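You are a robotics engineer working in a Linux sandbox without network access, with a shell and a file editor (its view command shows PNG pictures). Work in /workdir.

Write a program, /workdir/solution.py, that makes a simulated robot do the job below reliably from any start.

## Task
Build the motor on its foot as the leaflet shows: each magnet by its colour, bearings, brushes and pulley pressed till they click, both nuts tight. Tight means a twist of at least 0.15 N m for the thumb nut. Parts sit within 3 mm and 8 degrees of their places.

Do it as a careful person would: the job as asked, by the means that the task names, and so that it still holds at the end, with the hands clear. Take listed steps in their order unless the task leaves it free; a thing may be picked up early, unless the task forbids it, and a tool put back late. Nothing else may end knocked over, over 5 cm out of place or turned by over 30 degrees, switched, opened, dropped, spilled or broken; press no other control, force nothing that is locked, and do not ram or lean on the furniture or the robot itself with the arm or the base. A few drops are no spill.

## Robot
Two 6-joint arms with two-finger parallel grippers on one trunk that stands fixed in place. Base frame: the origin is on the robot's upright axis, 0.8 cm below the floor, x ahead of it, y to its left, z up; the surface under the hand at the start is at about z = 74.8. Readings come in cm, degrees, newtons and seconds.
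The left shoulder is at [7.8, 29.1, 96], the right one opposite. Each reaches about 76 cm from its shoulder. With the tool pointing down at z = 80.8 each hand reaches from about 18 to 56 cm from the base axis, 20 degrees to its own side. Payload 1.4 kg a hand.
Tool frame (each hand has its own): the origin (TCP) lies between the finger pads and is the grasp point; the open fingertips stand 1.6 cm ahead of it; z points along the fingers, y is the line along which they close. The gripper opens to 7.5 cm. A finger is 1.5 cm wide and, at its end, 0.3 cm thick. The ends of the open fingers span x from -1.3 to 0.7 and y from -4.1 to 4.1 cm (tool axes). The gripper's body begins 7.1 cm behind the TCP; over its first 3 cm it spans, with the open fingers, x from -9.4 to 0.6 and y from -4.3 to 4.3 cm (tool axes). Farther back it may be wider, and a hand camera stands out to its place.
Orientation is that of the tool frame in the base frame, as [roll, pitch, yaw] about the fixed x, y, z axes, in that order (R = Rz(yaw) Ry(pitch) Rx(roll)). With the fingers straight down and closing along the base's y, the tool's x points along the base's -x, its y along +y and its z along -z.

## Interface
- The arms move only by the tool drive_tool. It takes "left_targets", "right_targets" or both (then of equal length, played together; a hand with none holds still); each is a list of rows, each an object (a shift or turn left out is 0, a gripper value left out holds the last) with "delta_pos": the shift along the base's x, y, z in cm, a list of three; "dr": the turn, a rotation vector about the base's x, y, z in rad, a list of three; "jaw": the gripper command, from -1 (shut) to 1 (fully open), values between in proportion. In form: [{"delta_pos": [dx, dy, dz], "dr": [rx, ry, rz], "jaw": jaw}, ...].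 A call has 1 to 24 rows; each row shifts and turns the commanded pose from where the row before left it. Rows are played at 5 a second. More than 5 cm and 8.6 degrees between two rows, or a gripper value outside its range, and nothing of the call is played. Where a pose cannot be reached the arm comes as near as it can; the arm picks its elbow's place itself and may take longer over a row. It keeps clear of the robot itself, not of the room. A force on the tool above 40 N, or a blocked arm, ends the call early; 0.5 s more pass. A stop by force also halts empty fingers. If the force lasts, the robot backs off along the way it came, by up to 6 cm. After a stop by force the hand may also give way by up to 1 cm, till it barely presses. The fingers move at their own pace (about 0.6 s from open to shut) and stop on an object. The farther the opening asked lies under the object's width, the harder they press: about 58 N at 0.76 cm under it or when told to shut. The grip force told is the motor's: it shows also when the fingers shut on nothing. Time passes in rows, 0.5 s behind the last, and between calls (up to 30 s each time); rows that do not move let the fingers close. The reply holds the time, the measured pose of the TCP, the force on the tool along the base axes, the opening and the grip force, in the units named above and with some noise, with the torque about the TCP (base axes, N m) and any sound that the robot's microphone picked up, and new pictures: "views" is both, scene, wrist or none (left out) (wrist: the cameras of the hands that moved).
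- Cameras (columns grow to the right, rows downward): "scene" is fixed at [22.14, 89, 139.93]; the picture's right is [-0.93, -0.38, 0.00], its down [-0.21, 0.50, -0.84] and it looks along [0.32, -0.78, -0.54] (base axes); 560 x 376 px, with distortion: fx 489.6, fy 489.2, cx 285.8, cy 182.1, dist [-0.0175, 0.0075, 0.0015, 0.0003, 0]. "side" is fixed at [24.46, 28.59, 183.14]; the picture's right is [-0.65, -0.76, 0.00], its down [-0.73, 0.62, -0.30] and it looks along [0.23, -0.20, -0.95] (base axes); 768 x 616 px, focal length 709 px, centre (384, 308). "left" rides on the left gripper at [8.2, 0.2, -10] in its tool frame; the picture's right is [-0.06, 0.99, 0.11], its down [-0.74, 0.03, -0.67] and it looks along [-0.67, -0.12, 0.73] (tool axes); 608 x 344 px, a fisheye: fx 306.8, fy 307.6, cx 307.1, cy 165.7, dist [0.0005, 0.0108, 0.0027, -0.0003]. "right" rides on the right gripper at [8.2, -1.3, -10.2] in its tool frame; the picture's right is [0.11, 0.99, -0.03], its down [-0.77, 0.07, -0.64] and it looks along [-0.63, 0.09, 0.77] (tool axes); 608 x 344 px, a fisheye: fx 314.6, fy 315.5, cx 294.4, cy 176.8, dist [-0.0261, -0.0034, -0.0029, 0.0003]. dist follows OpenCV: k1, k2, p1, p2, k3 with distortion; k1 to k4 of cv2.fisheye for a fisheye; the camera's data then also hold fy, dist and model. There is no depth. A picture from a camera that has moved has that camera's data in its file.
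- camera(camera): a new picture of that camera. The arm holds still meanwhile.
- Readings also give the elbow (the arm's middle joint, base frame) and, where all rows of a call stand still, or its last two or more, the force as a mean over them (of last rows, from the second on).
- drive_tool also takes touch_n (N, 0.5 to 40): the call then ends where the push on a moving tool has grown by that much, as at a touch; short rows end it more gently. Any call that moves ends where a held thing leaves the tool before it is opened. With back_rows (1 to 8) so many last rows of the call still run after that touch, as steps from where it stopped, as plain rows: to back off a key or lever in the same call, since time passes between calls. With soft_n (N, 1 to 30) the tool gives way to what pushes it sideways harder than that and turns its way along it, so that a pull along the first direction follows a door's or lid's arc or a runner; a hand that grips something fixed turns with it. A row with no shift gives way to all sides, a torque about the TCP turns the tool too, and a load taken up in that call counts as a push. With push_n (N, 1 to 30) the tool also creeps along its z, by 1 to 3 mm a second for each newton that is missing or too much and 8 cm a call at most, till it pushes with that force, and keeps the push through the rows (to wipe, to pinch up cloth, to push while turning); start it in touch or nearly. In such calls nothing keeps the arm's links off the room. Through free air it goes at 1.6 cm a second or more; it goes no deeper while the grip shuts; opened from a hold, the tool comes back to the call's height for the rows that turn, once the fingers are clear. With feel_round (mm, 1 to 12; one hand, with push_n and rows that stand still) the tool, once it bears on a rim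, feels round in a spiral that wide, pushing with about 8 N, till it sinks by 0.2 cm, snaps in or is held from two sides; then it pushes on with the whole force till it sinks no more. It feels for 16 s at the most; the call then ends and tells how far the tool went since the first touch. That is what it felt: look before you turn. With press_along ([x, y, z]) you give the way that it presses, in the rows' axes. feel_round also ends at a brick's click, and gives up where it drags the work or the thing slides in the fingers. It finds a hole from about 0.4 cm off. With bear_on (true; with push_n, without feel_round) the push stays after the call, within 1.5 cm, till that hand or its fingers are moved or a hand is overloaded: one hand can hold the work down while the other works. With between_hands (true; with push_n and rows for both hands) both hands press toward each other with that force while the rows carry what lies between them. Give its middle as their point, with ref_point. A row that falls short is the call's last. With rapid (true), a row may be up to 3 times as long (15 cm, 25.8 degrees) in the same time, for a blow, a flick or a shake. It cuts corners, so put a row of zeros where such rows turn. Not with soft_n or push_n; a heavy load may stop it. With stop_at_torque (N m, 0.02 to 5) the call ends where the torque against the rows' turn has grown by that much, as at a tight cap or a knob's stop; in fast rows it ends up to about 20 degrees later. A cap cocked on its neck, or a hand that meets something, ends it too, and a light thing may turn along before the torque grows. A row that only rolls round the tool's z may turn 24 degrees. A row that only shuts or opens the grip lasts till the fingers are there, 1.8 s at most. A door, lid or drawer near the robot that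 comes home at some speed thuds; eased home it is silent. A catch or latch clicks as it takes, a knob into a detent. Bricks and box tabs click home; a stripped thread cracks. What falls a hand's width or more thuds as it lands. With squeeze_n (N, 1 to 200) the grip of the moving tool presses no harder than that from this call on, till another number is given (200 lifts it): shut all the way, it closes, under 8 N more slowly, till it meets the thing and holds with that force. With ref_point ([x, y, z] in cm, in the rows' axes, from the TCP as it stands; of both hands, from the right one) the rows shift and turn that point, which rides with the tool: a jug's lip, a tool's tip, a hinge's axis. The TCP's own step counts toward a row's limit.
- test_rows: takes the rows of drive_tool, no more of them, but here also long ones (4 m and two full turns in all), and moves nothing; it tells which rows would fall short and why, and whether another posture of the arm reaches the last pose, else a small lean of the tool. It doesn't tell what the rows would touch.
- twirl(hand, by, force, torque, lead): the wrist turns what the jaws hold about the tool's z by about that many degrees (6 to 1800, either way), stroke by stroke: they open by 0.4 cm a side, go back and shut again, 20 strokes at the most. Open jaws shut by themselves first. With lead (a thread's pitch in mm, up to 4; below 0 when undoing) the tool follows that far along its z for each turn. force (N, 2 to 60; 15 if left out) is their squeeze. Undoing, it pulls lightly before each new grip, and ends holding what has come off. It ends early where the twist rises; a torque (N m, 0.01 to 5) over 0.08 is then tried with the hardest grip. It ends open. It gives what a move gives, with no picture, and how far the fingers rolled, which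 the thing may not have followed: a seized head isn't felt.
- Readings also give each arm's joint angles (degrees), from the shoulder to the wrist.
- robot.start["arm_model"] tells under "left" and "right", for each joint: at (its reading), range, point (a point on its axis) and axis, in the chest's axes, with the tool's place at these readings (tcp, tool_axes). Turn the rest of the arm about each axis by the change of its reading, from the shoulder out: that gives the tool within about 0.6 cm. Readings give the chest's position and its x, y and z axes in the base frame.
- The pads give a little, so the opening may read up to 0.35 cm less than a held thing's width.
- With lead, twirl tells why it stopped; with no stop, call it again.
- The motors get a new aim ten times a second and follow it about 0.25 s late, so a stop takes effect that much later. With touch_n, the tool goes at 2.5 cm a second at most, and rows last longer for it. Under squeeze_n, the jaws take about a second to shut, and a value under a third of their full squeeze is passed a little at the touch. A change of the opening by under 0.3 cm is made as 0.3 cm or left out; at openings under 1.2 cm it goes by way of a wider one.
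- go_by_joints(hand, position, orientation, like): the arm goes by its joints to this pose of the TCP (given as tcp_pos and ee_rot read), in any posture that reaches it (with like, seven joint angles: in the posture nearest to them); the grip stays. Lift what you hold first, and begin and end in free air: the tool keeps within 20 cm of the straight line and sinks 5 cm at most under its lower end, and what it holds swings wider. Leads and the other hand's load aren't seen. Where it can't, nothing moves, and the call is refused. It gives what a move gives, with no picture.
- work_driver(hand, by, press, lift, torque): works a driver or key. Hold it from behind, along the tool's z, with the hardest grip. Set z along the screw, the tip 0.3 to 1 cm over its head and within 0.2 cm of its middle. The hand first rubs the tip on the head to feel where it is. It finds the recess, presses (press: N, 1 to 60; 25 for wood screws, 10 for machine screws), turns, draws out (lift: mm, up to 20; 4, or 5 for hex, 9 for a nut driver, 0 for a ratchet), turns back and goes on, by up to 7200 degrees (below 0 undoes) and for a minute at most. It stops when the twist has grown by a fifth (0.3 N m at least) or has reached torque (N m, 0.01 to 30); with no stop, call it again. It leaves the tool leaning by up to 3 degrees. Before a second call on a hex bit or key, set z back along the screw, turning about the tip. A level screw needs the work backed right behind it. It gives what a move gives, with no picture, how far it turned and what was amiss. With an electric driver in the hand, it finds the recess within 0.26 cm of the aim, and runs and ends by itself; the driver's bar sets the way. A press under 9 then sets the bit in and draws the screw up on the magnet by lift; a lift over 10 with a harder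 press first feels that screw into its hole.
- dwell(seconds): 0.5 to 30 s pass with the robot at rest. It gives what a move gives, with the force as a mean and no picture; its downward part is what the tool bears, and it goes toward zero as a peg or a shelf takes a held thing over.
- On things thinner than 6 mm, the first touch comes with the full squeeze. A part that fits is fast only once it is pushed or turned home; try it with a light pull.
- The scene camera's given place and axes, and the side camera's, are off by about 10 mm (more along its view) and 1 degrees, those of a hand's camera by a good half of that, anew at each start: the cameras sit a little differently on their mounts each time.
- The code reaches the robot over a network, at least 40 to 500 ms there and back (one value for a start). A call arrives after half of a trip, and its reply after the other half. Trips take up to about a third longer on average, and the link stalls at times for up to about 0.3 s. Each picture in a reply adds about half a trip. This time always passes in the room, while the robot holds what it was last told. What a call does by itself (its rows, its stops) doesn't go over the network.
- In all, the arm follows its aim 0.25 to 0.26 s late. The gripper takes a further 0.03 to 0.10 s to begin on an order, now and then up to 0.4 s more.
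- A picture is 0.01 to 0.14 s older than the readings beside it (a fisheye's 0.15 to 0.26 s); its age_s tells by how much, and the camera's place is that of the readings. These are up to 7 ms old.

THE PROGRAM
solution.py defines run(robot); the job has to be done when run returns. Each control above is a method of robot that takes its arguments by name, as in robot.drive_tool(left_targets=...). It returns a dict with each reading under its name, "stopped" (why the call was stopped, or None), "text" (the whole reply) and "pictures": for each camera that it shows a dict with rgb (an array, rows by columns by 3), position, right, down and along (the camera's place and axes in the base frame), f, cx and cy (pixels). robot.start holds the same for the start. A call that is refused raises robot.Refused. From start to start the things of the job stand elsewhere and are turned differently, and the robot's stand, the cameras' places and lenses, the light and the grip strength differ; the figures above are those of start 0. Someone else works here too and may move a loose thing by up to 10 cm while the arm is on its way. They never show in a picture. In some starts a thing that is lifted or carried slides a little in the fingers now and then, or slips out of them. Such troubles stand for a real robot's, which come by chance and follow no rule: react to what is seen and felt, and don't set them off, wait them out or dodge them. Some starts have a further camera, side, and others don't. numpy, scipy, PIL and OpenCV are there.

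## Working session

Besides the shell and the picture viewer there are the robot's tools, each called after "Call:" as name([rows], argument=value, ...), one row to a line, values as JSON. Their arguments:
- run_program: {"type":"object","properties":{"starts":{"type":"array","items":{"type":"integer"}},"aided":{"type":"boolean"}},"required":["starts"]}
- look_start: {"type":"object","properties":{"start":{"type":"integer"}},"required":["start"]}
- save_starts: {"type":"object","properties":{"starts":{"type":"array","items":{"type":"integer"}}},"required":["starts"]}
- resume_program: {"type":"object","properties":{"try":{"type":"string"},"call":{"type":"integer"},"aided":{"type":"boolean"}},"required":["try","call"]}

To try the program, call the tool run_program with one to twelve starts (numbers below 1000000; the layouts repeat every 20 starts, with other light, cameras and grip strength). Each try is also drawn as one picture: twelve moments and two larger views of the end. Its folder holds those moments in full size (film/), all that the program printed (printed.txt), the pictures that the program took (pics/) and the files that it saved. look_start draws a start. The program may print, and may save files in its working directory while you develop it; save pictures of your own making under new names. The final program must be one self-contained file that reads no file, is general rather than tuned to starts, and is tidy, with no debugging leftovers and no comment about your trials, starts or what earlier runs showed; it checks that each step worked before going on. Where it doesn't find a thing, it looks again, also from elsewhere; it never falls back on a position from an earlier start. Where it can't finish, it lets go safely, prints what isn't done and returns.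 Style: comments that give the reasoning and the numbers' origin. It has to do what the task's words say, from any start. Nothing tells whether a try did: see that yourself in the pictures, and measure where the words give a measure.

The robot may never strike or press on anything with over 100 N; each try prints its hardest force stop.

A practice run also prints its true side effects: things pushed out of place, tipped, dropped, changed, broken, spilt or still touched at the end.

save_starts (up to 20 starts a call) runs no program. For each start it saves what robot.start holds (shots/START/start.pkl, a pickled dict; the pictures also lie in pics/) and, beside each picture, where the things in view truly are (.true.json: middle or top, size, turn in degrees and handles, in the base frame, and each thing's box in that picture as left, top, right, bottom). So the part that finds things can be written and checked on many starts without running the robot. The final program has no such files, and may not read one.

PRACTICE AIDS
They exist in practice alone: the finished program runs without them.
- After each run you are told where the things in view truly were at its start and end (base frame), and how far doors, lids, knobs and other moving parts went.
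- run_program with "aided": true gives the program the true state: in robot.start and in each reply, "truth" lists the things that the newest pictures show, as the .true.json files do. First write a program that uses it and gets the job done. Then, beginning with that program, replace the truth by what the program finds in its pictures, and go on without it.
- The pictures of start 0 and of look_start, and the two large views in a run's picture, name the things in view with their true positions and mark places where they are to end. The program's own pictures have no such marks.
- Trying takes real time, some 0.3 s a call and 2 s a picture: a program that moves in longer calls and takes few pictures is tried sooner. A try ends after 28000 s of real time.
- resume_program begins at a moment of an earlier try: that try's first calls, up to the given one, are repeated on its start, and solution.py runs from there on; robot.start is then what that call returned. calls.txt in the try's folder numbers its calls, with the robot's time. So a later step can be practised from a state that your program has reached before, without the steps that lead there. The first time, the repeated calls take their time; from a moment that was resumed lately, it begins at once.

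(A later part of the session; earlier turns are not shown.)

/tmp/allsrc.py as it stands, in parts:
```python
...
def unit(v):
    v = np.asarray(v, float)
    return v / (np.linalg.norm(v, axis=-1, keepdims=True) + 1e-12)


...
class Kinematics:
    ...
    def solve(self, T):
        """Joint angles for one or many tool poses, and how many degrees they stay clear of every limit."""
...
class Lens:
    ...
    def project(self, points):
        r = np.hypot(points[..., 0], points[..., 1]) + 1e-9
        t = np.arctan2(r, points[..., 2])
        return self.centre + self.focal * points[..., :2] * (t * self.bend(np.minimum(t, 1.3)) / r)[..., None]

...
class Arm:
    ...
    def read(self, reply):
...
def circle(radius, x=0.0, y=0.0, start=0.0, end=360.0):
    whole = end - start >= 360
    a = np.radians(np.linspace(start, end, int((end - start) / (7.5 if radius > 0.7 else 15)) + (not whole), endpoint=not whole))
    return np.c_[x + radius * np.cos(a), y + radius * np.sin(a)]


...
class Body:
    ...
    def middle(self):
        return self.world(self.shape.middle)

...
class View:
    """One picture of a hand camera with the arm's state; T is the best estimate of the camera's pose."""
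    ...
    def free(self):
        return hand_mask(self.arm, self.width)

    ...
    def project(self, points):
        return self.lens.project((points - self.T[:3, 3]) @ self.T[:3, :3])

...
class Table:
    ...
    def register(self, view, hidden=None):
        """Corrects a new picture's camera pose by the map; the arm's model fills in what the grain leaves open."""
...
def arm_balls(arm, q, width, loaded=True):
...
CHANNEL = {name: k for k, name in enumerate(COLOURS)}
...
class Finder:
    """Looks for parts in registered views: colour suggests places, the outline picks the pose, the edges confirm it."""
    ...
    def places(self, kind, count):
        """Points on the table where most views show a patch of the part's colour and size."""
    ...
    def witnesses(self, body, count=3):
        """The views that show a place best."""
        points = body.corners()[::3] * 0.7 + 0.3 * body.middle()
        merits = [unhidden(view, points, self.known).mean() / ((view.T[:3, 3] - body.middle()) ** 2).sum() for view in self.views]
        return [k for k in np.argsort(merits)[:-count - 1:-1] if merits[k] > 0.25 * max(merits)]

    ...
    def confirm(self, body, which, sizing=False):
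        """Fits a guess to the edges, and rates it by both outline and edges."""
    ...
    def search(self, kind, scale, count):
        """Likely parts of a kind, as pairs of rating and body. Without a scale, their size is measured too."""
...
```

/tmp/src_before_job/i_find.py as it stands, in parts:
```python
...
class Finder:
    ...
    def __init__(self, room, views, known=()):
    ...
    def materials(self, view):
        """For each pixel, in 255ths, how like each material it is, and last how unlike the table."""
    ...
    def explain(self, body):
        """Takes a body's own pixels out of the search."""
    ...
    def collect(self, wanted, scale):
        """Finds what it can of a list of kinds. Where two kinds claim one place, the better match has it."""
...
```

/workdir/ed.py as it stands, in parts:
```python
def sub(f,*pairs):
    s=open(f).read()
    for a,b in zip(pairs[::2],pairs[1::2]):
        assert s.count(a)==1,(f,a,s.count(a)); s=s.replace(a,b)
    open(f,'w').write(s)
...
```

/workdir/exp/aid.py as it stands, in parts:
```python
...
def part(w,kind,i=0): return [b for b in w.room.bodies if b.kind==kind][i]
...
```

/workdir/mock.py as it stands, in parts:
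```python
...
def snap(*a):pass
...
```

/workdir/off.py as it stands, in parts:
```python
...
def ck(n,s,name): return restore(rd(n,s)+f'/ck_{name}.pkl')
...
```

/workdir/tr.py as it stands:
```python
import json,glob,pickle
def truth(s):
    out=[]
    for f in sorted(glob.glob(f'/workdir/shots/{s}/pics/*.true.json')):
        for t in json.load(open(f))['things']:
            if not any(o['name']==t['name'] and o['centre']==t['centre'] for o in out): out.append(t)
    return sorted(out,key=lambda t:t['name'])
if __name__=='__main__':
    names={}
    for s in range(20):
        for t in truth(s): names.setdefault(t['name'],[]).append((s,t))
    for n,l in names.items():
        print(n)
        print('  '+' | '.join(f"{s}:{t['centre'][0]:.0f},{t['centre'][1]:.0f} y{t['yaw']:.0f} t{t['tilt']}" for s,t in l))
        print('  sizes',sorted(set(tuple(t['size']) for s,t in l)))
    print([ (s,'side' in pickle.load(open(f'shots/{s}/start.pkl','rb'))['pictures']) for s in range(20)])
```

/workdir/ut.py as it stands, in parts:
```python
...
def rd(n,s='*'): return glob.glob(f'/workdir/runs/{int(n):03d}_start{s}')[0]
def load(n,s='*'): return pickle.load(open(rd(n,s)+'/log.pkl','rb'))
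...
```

```bash
cd /workdir && cat src/i_find.py; ls runs/023_start1/pics | sed -n '55,66p' | tr '\n' ' '; ls runs/023_start1/pics | wc -l; du -sh runs; df -h /workdir | tail -1
```

```text
# ---------------------------------------------------------------- finding the parts

# Mean and spread of each material's log brightness, red over green and green over blue, all against the table's.
COLOURS = {
    "dark": ((-0.6, 0.12, -0.21), (0.4, 0.07, 0.08)), "steel": ((-0.35, 0.1, -0.13), (0.42, 0.09, 0.08)),
    "light": ((0.25, 0.11, -0.22), (0.28, 0.06, 0.06)), "cream": ((0.22, 0.14, -0.11), (0.28, 0.05, 0.06)),
    "red": ((-0.65, 1.1, -0.13), (0.35, 0.27, 0.18)), "blue": ((-0.25, -0.36, -0.75), (0.32, 0.16, 0.18)),
    "brass": ((-0.15, 0.3, 0.48), (0.38, 0.08, 0.18)), "yellow": ((0.2, 0.3, 0.9), (0.36, 0.1, 0.25)),
    "copper": ((-0.4, 0.75, 0.4), (0.4, 0.18, 0.28)), "orange": ((0.0, 0.44, 0.02), (0.3, 0.13, 0.1)),
    "wood": ((0.0, 0.34, 0.18), (0.4, 0.06, 0.09))}
CHANNEL = {name: k for k, name in enumerate(COLOURS)}
# The colour that gives a part away, and how many there are.
KIT = {"foot": ("dark", 1), "block": ("wood", 1), "can": ("steel", 1), "armature": ("copper", 1), "shield": ("light", 1),
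       "fan": ("cream", 1), "red magnet": ("red", 1), "blue magnet": ("blue", 1), "pulley": ("dark", 1),
       "bearing": ("orange", 2), "nut": ("brass", 2), "brush": ("yellow", 2), "spacer": ("brass", 1)}


def likeness(misses):
    """Near 1 within two spreads, and a half at 2.8."""
    return 1 / (1 + ((misses ** 2).sum(-1) / 8) ** 3)


def faces(kind):
    """The ways in which a part may lie, each with the turns about the upright that look different."""
    up, over, side, back, edge = (about(axis, turn) for axis, turn in [([1, 0, 0], a) for a in (0, 180, 90, -90)] + [([0, 1, 0], 90)])
    full, half = range(0, 360, 15), range(0, 180, 15)
    return {"foot": [(up, half), (up, full[12:])], "block": [(up, half), (up, full[12:])], "shield": [(up, half), (over, half)],
            "magnet": [(side, half), (up, full), (back, half)], "brush": [(side, full), (edge, full), (up, half[::2]), (over, half[::2])],
            "armature": [(up, [0]), (about([1, 0, 0], 68), full), (about([1, 0, 0], 108), full)], "fan": [(up, [0, 15, 30]), (over, [0])],
            "nut": [(up, [0]), (over, [0]), (side, full[::2])]}.get(kind.split()[-1], [(up, [0]), (side, half)])


class Finder:
    """Looks for parts in registered views: colour suggests places, the outline picks the pose, the edges confirm it."""
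    CELL = 4                           # map cells to a cell of the search

    def __init__(self, room, views, known=()):
        self.room, self.table, self.views, self.known = room, room.table, views, []
        self.rejected = []
        self.cells = self.table.points(np.stack(np.meshgrid(*(np.arange(0, n, self.CELL) for n in MAP_SIZE)), -1) + 1.5)
        self.maps = [self.materials(view) for view in views]
        self.votes = {height: [self.voters(view, height) for view in views] for height in (0.6, 1.8, 5.0)}
        # Parts lie in gaps of the bare table that are less than 16 cm wide; the leaflet and the room are wider.
        bare = np.pad((self.table.weight[::self.CELL, ::self.CELL] > 0).astype(np.uint8), 20)
        bare = cv2.morphologyEx(bare, cv2.MORPH_OPEN, disc(2))
        self.on_table = cv2.morphologyEx(bare, cv2.MORPH_CLOSE, disc(16))[20:-20, 20:-20]
        for body in known:
            self.explain(body)

    def materials(self, view):
        """For each pixel, in 255ths, how like each material it is, and last how unlike the table."""
        logs = np.log(blur(view.rgb.astype(np.float32), 0.6) + 8)
        tint = tints(logs) - self.table.tint[view.arm.side]
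        bare = (np.abs(tint[..., 0]) < 0.06) * (np.abs(tint[..., 1]) < 0.2) * view.free
        light, share = (cv2.resize(blur(cv2.resize(a.astype(np.float32), None, fx=1 / 8, fy=1 / 8, interpolation=cv2.INTER_AREA), 6), a.shape[::-1])
                        for a in (bare * logs[..., 1], bare))
        bright = logs[..., 1] - (light + 0.01 * light.sum() / (share.sum() + 1e-6)) / (share + 0.01)
        colour = np.dstack([bright, tint @ np.linalg.inv([[-0.4, 1], [0.6, 0.3]])]).astype(np.float32)
        # The table's grain is redder than its ground, and shadows make it darker.
        thing = 1 - likeness((np.dstack([bright, tint]) - [-0.06, 0, 0.06]) / [0.13, 0.028, 0.075])
        layers = [likeness((colour - np.float32(mean)) / np.float32(width)) * thing for mean, width in COLOURS.values()]
        for metal in ("steel", "brass", "copper"):
            layers[CHANNEL[metal]] = np.maximum(layers[CHANNEL[metal]], np.clip(5 * bright - 1.1, 0, 0.5))       # it may glare
        return (255 * np.array([*layers, thing]) * view.free).astype(np.uint8)

    def pixels(self, view, points):
        uv = view.project(points).round().astype(np.int32)
        return np.clip(uv[..., 1], 0, view.lens.shape[0] - 1), np.clip(uv[..., 0], 0, view.lens.shape[1] - 1)

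    def voters(self, view, height):
        pixels = self.pixels(view, self.cells + height * UP)
        return pixels, view.free[pixels] / (1 + (np.linalg.norm(self.cells - view.T[:3, 3], axis=-1) / 45) ** 6).astype(np.float32)

    def explain(self, body):
        """Takes a body's own pixels out of the search."""
        self.known.append(body)
        own = [CHANNEL[prism.colour] for prism in body.shape.prisms]
        for view, maps in zip(self.views, self.maps):
            mask = np.zeros(view.lens.shape, np.uint8)
            if unit(body.middle() - view.T[:3, 3]) @ view.T[:3, 2] > 0.3:
                for prism in body.shape.prisms:
                    cv2.fillConvexPoly(mask, cv2.convexHull(view.project(body.world(prism.corners())).round().astype(np.int32)), 1)
                rows, columns = cv2.dilate(mask, disc(2)).nonzero()
                maps[:, rows, columns] = maps[:, rows, columns] * (1 - maps[own][:, rows, columns].max(0) / 255)
                maps[-1, rows, columns] = 0

    def places(self, kind, count):
        """Points on the table where most views show a patch of the part's colour and size."""
        channel, radius = CHANNEL[KIT[kind][0]], np.sort(np.ptp(SHAPES[kind].box, axis=0))[1] / 2 * GRID / self.CELL
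        merit = np.zeros(self.cells.shape[:2], np.float32)
        for votes in (votes for height, votes in self.votes.items() if height < SHAPES[kind].box[1, 2]):
            share = sum(maps[channel][pixels] * weight for maps, (pixels, weight) in zip(self.maps, votes)) / (sum(w for _, w in votes) + 0.1)
            share = (share / 255) ** 2 * self.on_table
            merit = np.maximum(merit, blur(share, 0.5 * radius) - blur(share, 1.3 * radius + 1))
        found = []
        while len(found) < count and merit.max() > (0.2 * found[0][0] if found else 0.005):
            found.append((merit.max(), self.cells.reshape(-1, 3)[merit.argmax()]))
            merit[np.linalg.norm(self.cells - found[-1][1], axis=-1) < radius * self.CELL / GRID + 1] = 0
        return [place for _, place in found]

    def witnesses(self, body, count=3):
        """The views that show a place best."""
        points = body.corners()[::3] * 0.7 + 0.3 * body.middle()
        merits = [unhidden(view, points, self.known).mean() / ((view.T[:3, 3] - body.middle()) ** 2).sum() for view in self.views]
        return [k for k in np.argsort(merits)[:-count - 1:-1] if merits[k] > 0.25 * max(merits)]

    def overlap(self, body, which, shifts):
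        """For each shift of the body, the share that its outline and colours have in common with what is seen there."""
        common, joint, size = np.zeros(len(shifts)), np.full(len(shifts), 5.0), 26
        for k in which:
            view, maps, eye = self.views[k], self.maps[k], self.views[k].T[:3, 3]
            axes = np.linalg.svd((body.middle() - eye)[None])[2][1:]
            steps = np.linspace(-1, 1, size) * (np.abs((body.corners() - body.middle()) @ axes.T).max() * 1.25 + 0.25)
            points = body.middle() + np.stack(np.meshgrid(steps, steps), -1).reshape(-1, 2) @ axes
            rays = unit(points - eye)
            depths = body.entries(eye, rays)
            inside = np.isfinite(depths.min(0))
            points[inside] = eye + rays[inside] * depths.min(0)[inside, None]
            outside = cv2.distanceTransform((~inside).reshape(size, size).astype(np.uint8), cv2.DIST_L2, 3).ravel()
            seen = unhidden(view, points, self.known)
            channels = np.array([CHANNEL[prism.colour] for prism in body.shape.prisms])[depths.argmin(0)[inside & seen]]
            own, round_about = (self.pixels(view, points[chosen & seen] + shifts[:, None]) for chosen in (inside, (outside > 0) & (outside < 3.2)))
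            within, beyond = (maps[(np.unique(channels)[:, None, None], *pixels)].max(0, initial=0) for pixels in (own, round_about))
            common += (0.8 * maps[(channels, *own)] + 0.2 * within).sum(1) / 255
            joint += len(channels) + (0.7 * beyond + 0.3 * maps[-1][round_about]).sum(1) / 255
        return common / joint

    def guesses(self, kind, scale, place):
        """For each face that the part may lie on, its likeliest pose near a place, with the overlap and the views."""
        reach = 0.35 * SHAPES[kind].radius + 0.5
        shifts = np.array(list(itertools.product(*[np.linspace(-reach, reach, 11)] * 2, [0])))
        for face, turns in faces(kind):
            trials, which = [], None
            for turn in turns:
                body = Body(kind, pose(about(UP, turn) @ face), scale)
                body.T = shifted(grounded(body, place[2]), (place - body.middle()) * [1, 1, 0])
                which = which or self.witnesses(body)
                shares = self.overlap(body, which, shifts)
                trials.append((shares.max(), body.at(shifted(body.T, shifts[shares.argmax()])), which))
            yield max(trials, key=lambda trial: trial[0])

    def confirm(self, body, which, sizing=False):
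        """Fits a guess to the edges, and rates it by both outline and edges."""
        views = [self.views[k] for k in which]
        basis = on_table(0 if is_round(body) and upright(body) else 7, 0.12 + 0.05 * body.shape.radius)
        for _ in range(3 * sizing):
            body.scale *= Fit([body], views, basis, self.known, zoom=0.04).size
        fit = Fit([body], views, basis, self.known, rounds=4, zoom=0.015)
        body.info = (self.overlap(body, which, np.zeros((1, 3)))[0], fit.support)
        # A part's plain underside has no edges that could be missed, so it has to fit clearly better.
        return math.sqrt(body.info[0] * fit.support) * (0.8 if body.T[2, 2] < -0.7 else 1)

    def fits_in(self, body):
        inner = 0.8 * body.corners() + 0.2 * body.middle()
        return all(other.distance(inner).min() > -0.15 and np.linalg.norm(other.middle() - body.middle()) > 1.2 for other in self.known)

    def search(self, kind, scale, count):
        """Likely parts of a kind, as pairs of rating and body. Without a scale, their size is measured too."""
        places, found = self.places(kind, count + 4), []
        for block in (body for body in self.known if body.kind == "block" and body.T[2, 2] > 0 and kind == "brush"):
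            places = [block.world([POCKET, 0, 0.6]), *(block.world([x, 0, 0.8]) for x in SLOTS), *(p for p in places if block.distance(p[None])[0] > 0.3)]
        for place in places:
            guesses = list(self.guesses(kind, scale or 1.0, place))
            least = max(0.7 * max(share for share, _, _ in guesses), 0.2)
            rated = [(self.confirm(body, which, not scale), body) for share, body, which in guesses if share > least]
            found += sorted((pair for pair in rated if self.fits_in(pair[1])), key=lambda pair: pair[0])[-1:]
            if sum(merit > 0.55 for merit, _ in found) >= count:
                break
        return found

    def collect(self, wanted, scale):
        """Finds what it can of a list of kinds. Where two kinds claim one place, the better match has it."""
        wanted, found = list(wanted), []
        for least in (0.47, 0.36):
            rated = [pair for kind in dict.fromkeys(wanted) for pair in self.search(kind, scale, wanted.count(kind))]
            for merit, body in sorted(rated, key=lambda pair: -pair[0]):
                if merit > least and body.kind in wanted and self.fits_in(body):
                    wanted.remove(body.kind)
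                    found.append(body)
                    self.explain(body)
                    body.merit = merit
                elif self.fits_in(body):
                    self.rejected.append((merit, body))
        return found
065_left.json 065_left.png 072_left.json 072_left.png 075_right.json 075_right.png 078_right.json 078_right.png 088_right.json 088_right.png 097_left.json 097_left.png 308
3.1G	runs
/dev/vda        252G  4.7G   77G   6% /
```

```bash
cd /workdir && export OMP_NUM_THREADS=1 && cat >> off.py <<'E'
def views_at(w,n,s,a,b,base=0):
    """rebuild the registered views of calls a..b"""
    import json
    L=load(n,s);cams=[i for i,l in enumerate(L) if l[0]=='camera']
    fs=sorted([f for f in glob.glob(rd(n,s)+'/pics/*.png') if not os.path.basename(f).startswith('000_')],key=lambda f:int(os.path.basename(f).split('_')[0]))[-len(cams):]
    out=[]
    for i,f in zip(cams,fs):
        if a<=i+base<=b:
            for arm in w.arms: arm.read(L[i][2]);arm.residue=np.zeros(6)
            arm=[x for x in w.arms if x.side==L[i][1]['camera']][0];assert arm.side in f
            J=json.load(open(f[:-3]+'json'));J['rgb']=cv2.imread(f)[:,:,::-1]
            v=View(arm,J);w.table.register(v);v.call=i+base;out.append(v)
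    return out
E
cat > t_.py <<'E'
from off import *
w=ck(23,1,'00');can=part(w,'can');w.room.bodies.remove(can)
V=views_at(w,23,1,87,96);print(len(V),can.T[:3,3])
F=Finder(w.room,V,w.room.bodies);print(F.places('can',5))
print([(m,b.middle(),b.info) for m,b in F.search('can',w.scale,1)])
wh=F.witnesses(can);print(F.confirm(can,wh),can.info,can.T[:3,3])
cv2.imwrite('/tmp/a.png',np.vstack([np.hstack([cv2.resize(v.rgb[:,:,::-1],(400,226)) for v in V]),np.hstack([cv2.resize(np.dstack([m[CHANNEL['steel']]]*3),(400,226)) for m in F.maps])]))
E
python3 t_.py
```

```text
Traceback (most recent call last):
  File "/workdir/t_.py", line 3, in <module>
    V=views_at(w,23,1,87,96);print(len(V),can.T[:3,3])
  File "/workdir/off.py", line 54, in views_at
    for arm in w.arms: arm.read(L[i][2]);arm.residue=np.zeros(6)
                       ~~~~~~~~^^^^^^^^^
  File "/tmp/allsrc.py", line 247, in read
    turn = Rotation.from_euler("xyz", reply[side + "_ee_rot"], degrees=True).as_matrix()
                                      ~~~~~^^^^^^^^^^^^^^^^^^
KeyError: 'left_ee_rot'
```

View /tmp/a.png

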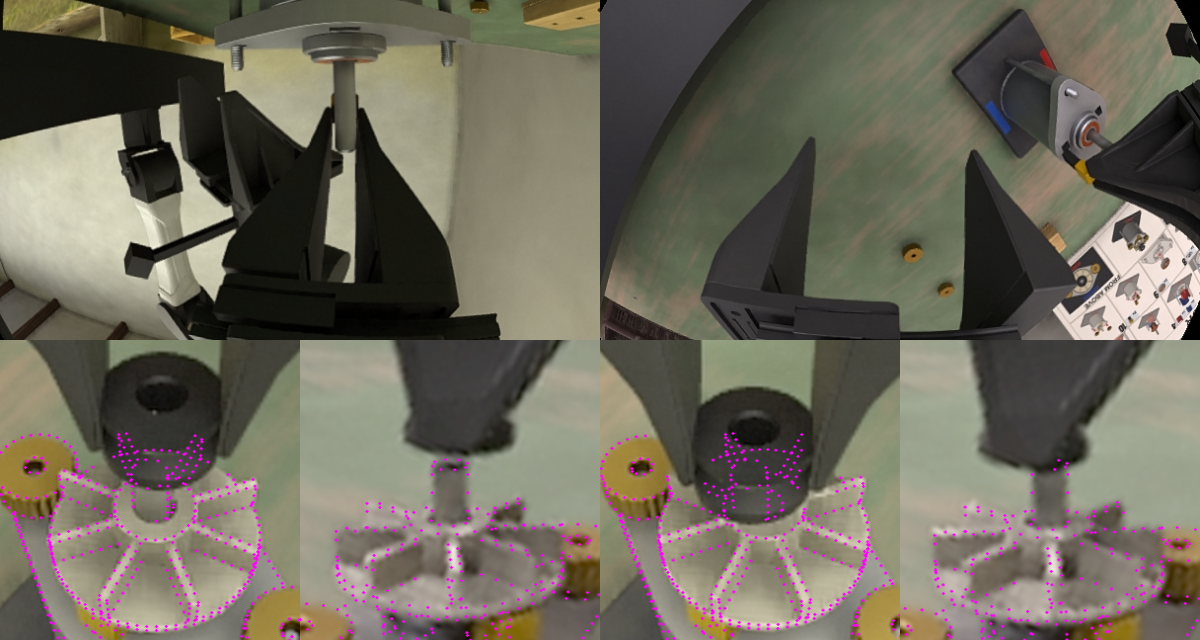

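```bash
cd /workdir && export OMP_NUM_THREADS=1 && sed -i "s/arm.read(L\[i\]\[2\]);/arm.read([l[2] for l in L[:i] if 'left_ee_rot' in l[2]][-1]);/" off.py && python3 t_.py
```

```text
4 [43.21 -4.55 73.31]
[array([ 48.19, -24.31,  73.31]), array([62.69,  4.19, 73.31]), array([ 46.19, -20.81,  73.31]), array([74.69,  0.69, 73.31]), array([ 51.19, -26.81,  73.31])]
[(0.23053291042615834, array([ 51.08, -22.94,  76.39]), (np.float64(0.3356366204543279), np.float64(0.15834214609125755))), (0.14988834261959966, array([ 49.69, -18.47,  76.18]), (np.float64(0.20180818098650047), np.float64(0.11132608769093133))), (0.3757008233884351, array([77.16, -0.81, 76.18]), (np.float64(0.5849306888592527), np.float64(0.2413125373367308))), (0.18412401787823623, array([ 50.16, -24.33,  76.39]), (np.float64(0.2902048985874573), np.float64(0.11681971643014262)))]
0.4417726105268706 (np.float64(0.40754572461588723), np.float64(0.47887397075669913)) [43.08 -5.22 73.31]
```

View /tmp/a.png

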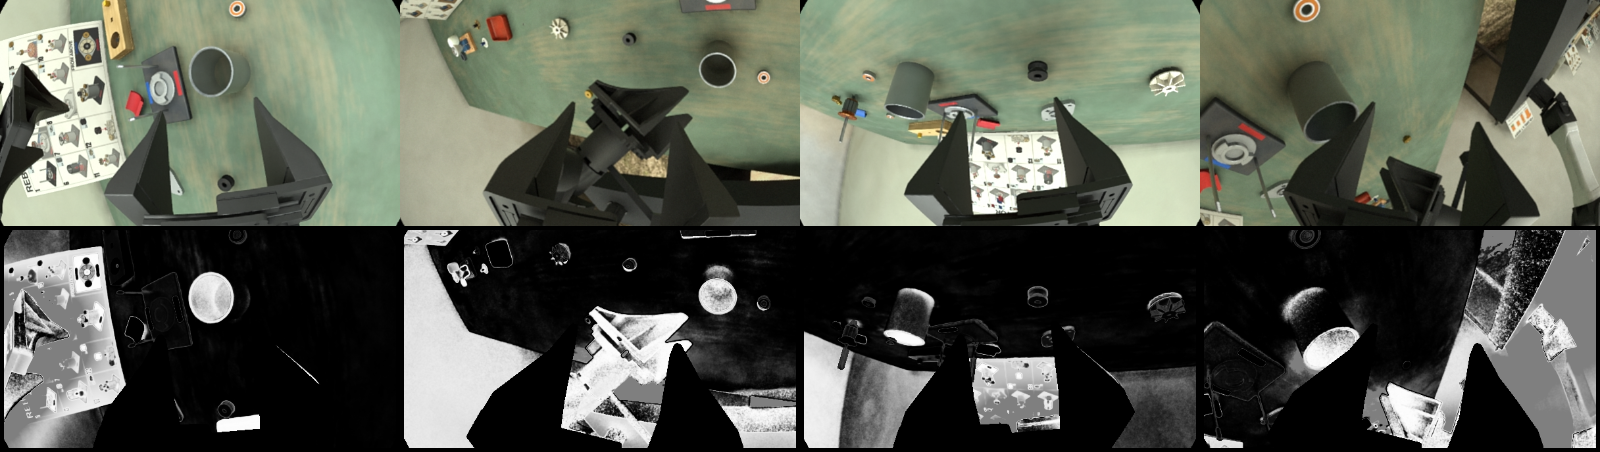

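```bash
cd /workdir && export OMP_NUM_THREADS=1 && cat ed.py
cat > /tmp/e.py <<'E'
import sys;sys.path.insert(0,'/workdir')
from ed import *
f='src/i_find.py'
sub(f,'''    def __init__(self, room, views, known=()):
        self.room, self.table, self.views, self.known = room, room.table, views, []
''','''    def __init__(self, room, views, known, near=None):
        self.table, self.views, self.known, self.near = room.table, views, [], near
''')
sub(f,'''        self.maps = [self.materials(view) for view in views]
''','''        self.free = {view: self.unblocked(view) for view in views}
        self.maps = [self.materials(view) for view in views]
''')
sub(f,'''[20:-20, 20:-20]
        for body in known:
            self.explain(body)
''','''[20:-20, 20:-20]
        if near is not None:
            self.on_table &= np.linalg.norm(self.cells - near, axis=-1) < 16
        for body in known:
            self.explain(body)

    def unblocked(self, view):
        """1 where a view shows neither its own hand nor the other arm."""
        free, other, (tool, width) = view.free, view.arm.other, view.other_hand
        balls = arm_balls(other, other.kin.solve(tool)[0], width, loaded=False)
        for offset, uv, radius in zip(balls[:, :3] - view.T[:3, 3], view.project(balls[:, :3]), balls[:, 3]):
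            if unit(offset) @ view.T[:3, 2] > 0.2:
                cv2.circle(free, tuple(map(int, uv)), int((1.25 * radius + 0.3) * view.lens.focal[0] / np.linalg.norm(offset)), 0, -1)
        return free
''')
sub(f,"(np.abs(tint[..., 1]) < 0.2) * view.free","(np.abs(tint[..., 1]) < 0.2) * self.free[view]")
sub(f,"np.array([*layers, thing]) * view.free","np.array([*layers, thing]) * self.free[view]")
sub(f,"return pixels, view.free[pixels]","return pixels, self.free[view][pixels]")
sub(f,"        return [place for _, place in found]\n","        return [place for _, place in found] + ([] if self.near is None else [self.near])\n")
sub(f,'''    def collect(self, wanted, scale):''','''    def collect(self, wanted, scale, ratings=(SURE, LIKELY)):''')
sub(f,"for least in (0.47, 0.36):","for least in ratings:")
sub(f,'''

def likeness(''','''
SURE, LIKELY = 0.47, 0.36              # ratings of a match, from 0 to 1; by chance things reach some 0.3


def likeness(''')
E
python3 /tmp/e.py; sed -i 's/F=Finder(w.room,V,w.room.bodies)/F=Finder(w.room,V,w.room.bodies,can.T[:3,3]+[3,4,0])/' t_.py; python3 t_.py; cat exp/det1.py; sed -n 8,18p src/i_find.py | cut -c1-60
```

```text
def sub(f,*pairs):
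    s=open(f).read()
    for a,b in zip(pairs[::2],pairs[1::2]):
        assert s.count(a)==1,(f,a,s.count(a)); s=s.replace(a,b)
    open(f,'w').write(s)
def between(f,a,b,new):
    s=open(f).read();assert s.count(a)==1,(f,a,s.count(a));i=s.index(a);j=s.index(b,i+1) if b else len(s)
    open(f,'w').write(s[:i]+new+s[j:])
4 [43.21 -4.55 73.31]
[array([43.69, -5.31, 73.31]), array([60.69,  1.69, 73.31]), array([49.69, 13.19, 73.31]), array([60.19, -2.31, 73.31]), array([46.21, -0.55, 73.31])]
[(0.4419076277792494, array([43.08, -5.22, 76.39]), (np.float64(0.40777826228560976), np.float64(0.4788934809690935))), (0.14403569126564716, array([44.46, -3.02, 76.18]), (np.float64(0.2808721552566668), np.float64(0.07386378453718362)))]
0.4418810371649996 (np.float64(0.40774580146311745), np.float64(0.47887397075669913)) [43.08 -5.22 73.31]
exec(open('/workdir/off.py').read())
for s in map(int,sys.argv[1:]):
    w,V,T=surveyed(s,False);B=[Body(*b) for b in pickle.load(open(f'/tmp/bodies{s}.pkl','rb'))]
    t0=time.time();F=Finder(w.room,V);R=F.collect(['foot'],None);sc=R[0].scale;R+=F.collect(['block'],sc)
    R+=F.collect([k for k,(c,n) in list(KIT.items())[2:] for _ in range(n)],sc);out=[]
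    for b in R:
        ts=[t for t in B if t.kind==b.kind];t=min(ts,key=lambda t:np.linalg.norm(t.middle()-b.middle())) if ts else b
        d=cdist(t.corners(),b.corners()).min(1).max() if b.kind not in('foot','block') or b.T[2,2]<0 else np.abs(t.corners()-b.corners()).max()
        if d>.3 or b.merit<.56: out.append('%s %.0f(%.0f,%.0f)'%(b.kind[:5],100*b.merit,100*b.info[0],100*b.info[1])+('!!%.1f'%d if d>.3 else ''))
    print(s,'%.0fs'%(time.time()-t0),len(R),'sc %.3f'%(sc/B[0].scale),', '.join(out),'| rej',*['%s %.0f@%.0f,%.0f'%(b.kind[:5],100*m,*b.middle()[:2]) for m,b in F.rejected if m>.3],flush=True);pickle.dump([(b.kind,b.T,b.scale) for b in R],open(f'/tmp/found{s}.pkl','wb'))
    "light": ((0.25, 0.11, -0.22), (0.28, 0.06, 0.06)), "cre
    "red": ((-0.65, 1.1, -0.13), (0.35, 0.27, 0.18)), "blue"
    "brass": ((-0.15, 0.3, 0.48), (0.38, 0.08, 0.18)), "yell
    "copper": ((-0.4, 0.75, 0.4), (0.4, 0.18, 0.28)), "orang
    "wood": ((0.0, 0.34, 0.18), (0.4, 0.06, 0.09))}
CHANNEL = {name: k for k, name in enumerate(COLOURS)}
# The colour that gives a part away, and how many there are.
KIT = {"foot": ("dark", 1), "block": ("wood", 1), "can": ("s
       "fan": ("cream", 1), "red magnet": ("red", 1), "blue 
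       "bearing": ("orange", 2), "nut": ("brass", 2), "brush
```

```bash
cd /workdir && export OMP_NUM_THREADS=1 && sed -i 's/F=Finder(w.room,V);/F=Finder(w.room,V,[]);/' exp/det1.py && (python3 exp/det1.py 0 1 2 3 4 5 6 7 > /tmp/d1.txt 2>&1 & python3 exp/det1.py 8 9 10 11 12 13 14 18 > /tmp/d2.txt 2>&1; wait); cat /tmp/d1.txt /tmp/d2.txt | cut -c1-170; cat runs/023_start[0127]/say.txt | grep "CHECK " | sed 's/<.*//; s/.*CHECK //; s/ magnet//; s/[][]//g' | awk '{n[$1]++; z[$1]=z[$1]" "$7; s[$1]=s[$1]" "$9} END{for(k in n) print k,z[k],"|",s[k]}' | sed 's/\b0\././g'
```

```text
0 28s 16 sc 0.999 red m 68(70,67)!!1.8, brush 54(49,61), fan 53(55,51), brush 50(44,56) | rej
1 24s 16 sc 0.985 fan 54(62,47), can 51(49,53), beari 49(63,37), brush 48(52,44)!!1.0 | rej can 45@78,1 can 34@72,-21 can 33@73,-15 fan 33@72,67
2 18s 16 sc 0.993 red m 69(74,65)!!1.8, brush 55(61,50) | rej
3 17s 16 sc 0.999  | rej
4 22s 16 sc 0.989  | rej
5 36s 16 sc 1.005 beari 56(65,48), beari 55(67,46), armat 49(52,47), brush 46(48,44) | rej brush 46@69,-27 brush 46@69,-27
6 26s 16 sc 0.996 block 66(83,52)!!15.1, armat 42(42,42) | rej armat 42@67,6 armat 42@67,6
7 19s 16 sc 0.995  | rej
8 27s 16 sc 0.988 brush 55(66,46), beari 55(71,42), beari 53(57,48) | rej
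9 27s 16 sc 1.004 beari 56(66,46), brush 55(50,60), armat 55(47,63), brush 53(50,57) | rej armat 35@50,68
10 17s 16 sc 0.992 block 62(79,49)!!4.4 | rej
11 29s 16 sc 0.993 brush 55(60,51), can 54(64,45), armat 53(50,56), brush 49(50,48) | rej can 31@72,8
12 22s 16 sc 1.007 brush 51(52,50) | rej
13 22s 16 sc 0.993 brush 56(54,58), brush 55(49,63)!!1.1, armat 54(54,55) | rej
14 20s 16 sc 0.998 beari 55(68,44) | rej
18 39s 16 sc 0.994 armat 54(42,69), fan 51(52,50) | rej brush 34@19,-47 brush 34@19,-47
can  -.02 -.01 -.02 |  .57 .50 .53
spacer  .11 -.1 .01 -.11 |  .43 .46 .56 .47
fan  .05 -.01 |  .51 .45
red  . .05 -.03 -. |  .55 .45 .50 .50
pulley  .05 -.02 |  .53 .52
shield  -.02 -.04 -.04 |  .53 .52 .53
armature  -.08 .04 -.04 .02 |  .46 .50 .53 .44
bearing  -. -.01 -.06 -.01 -.04 -.04 -.06 |  .57 .51 .48 .42 .48 .45 .46
brush  .08 .08 .02 .07 |  .56 .59 .61 .60
blue  -.01 -.02 -.05 .01 |  .51 .55 .48 .54
```

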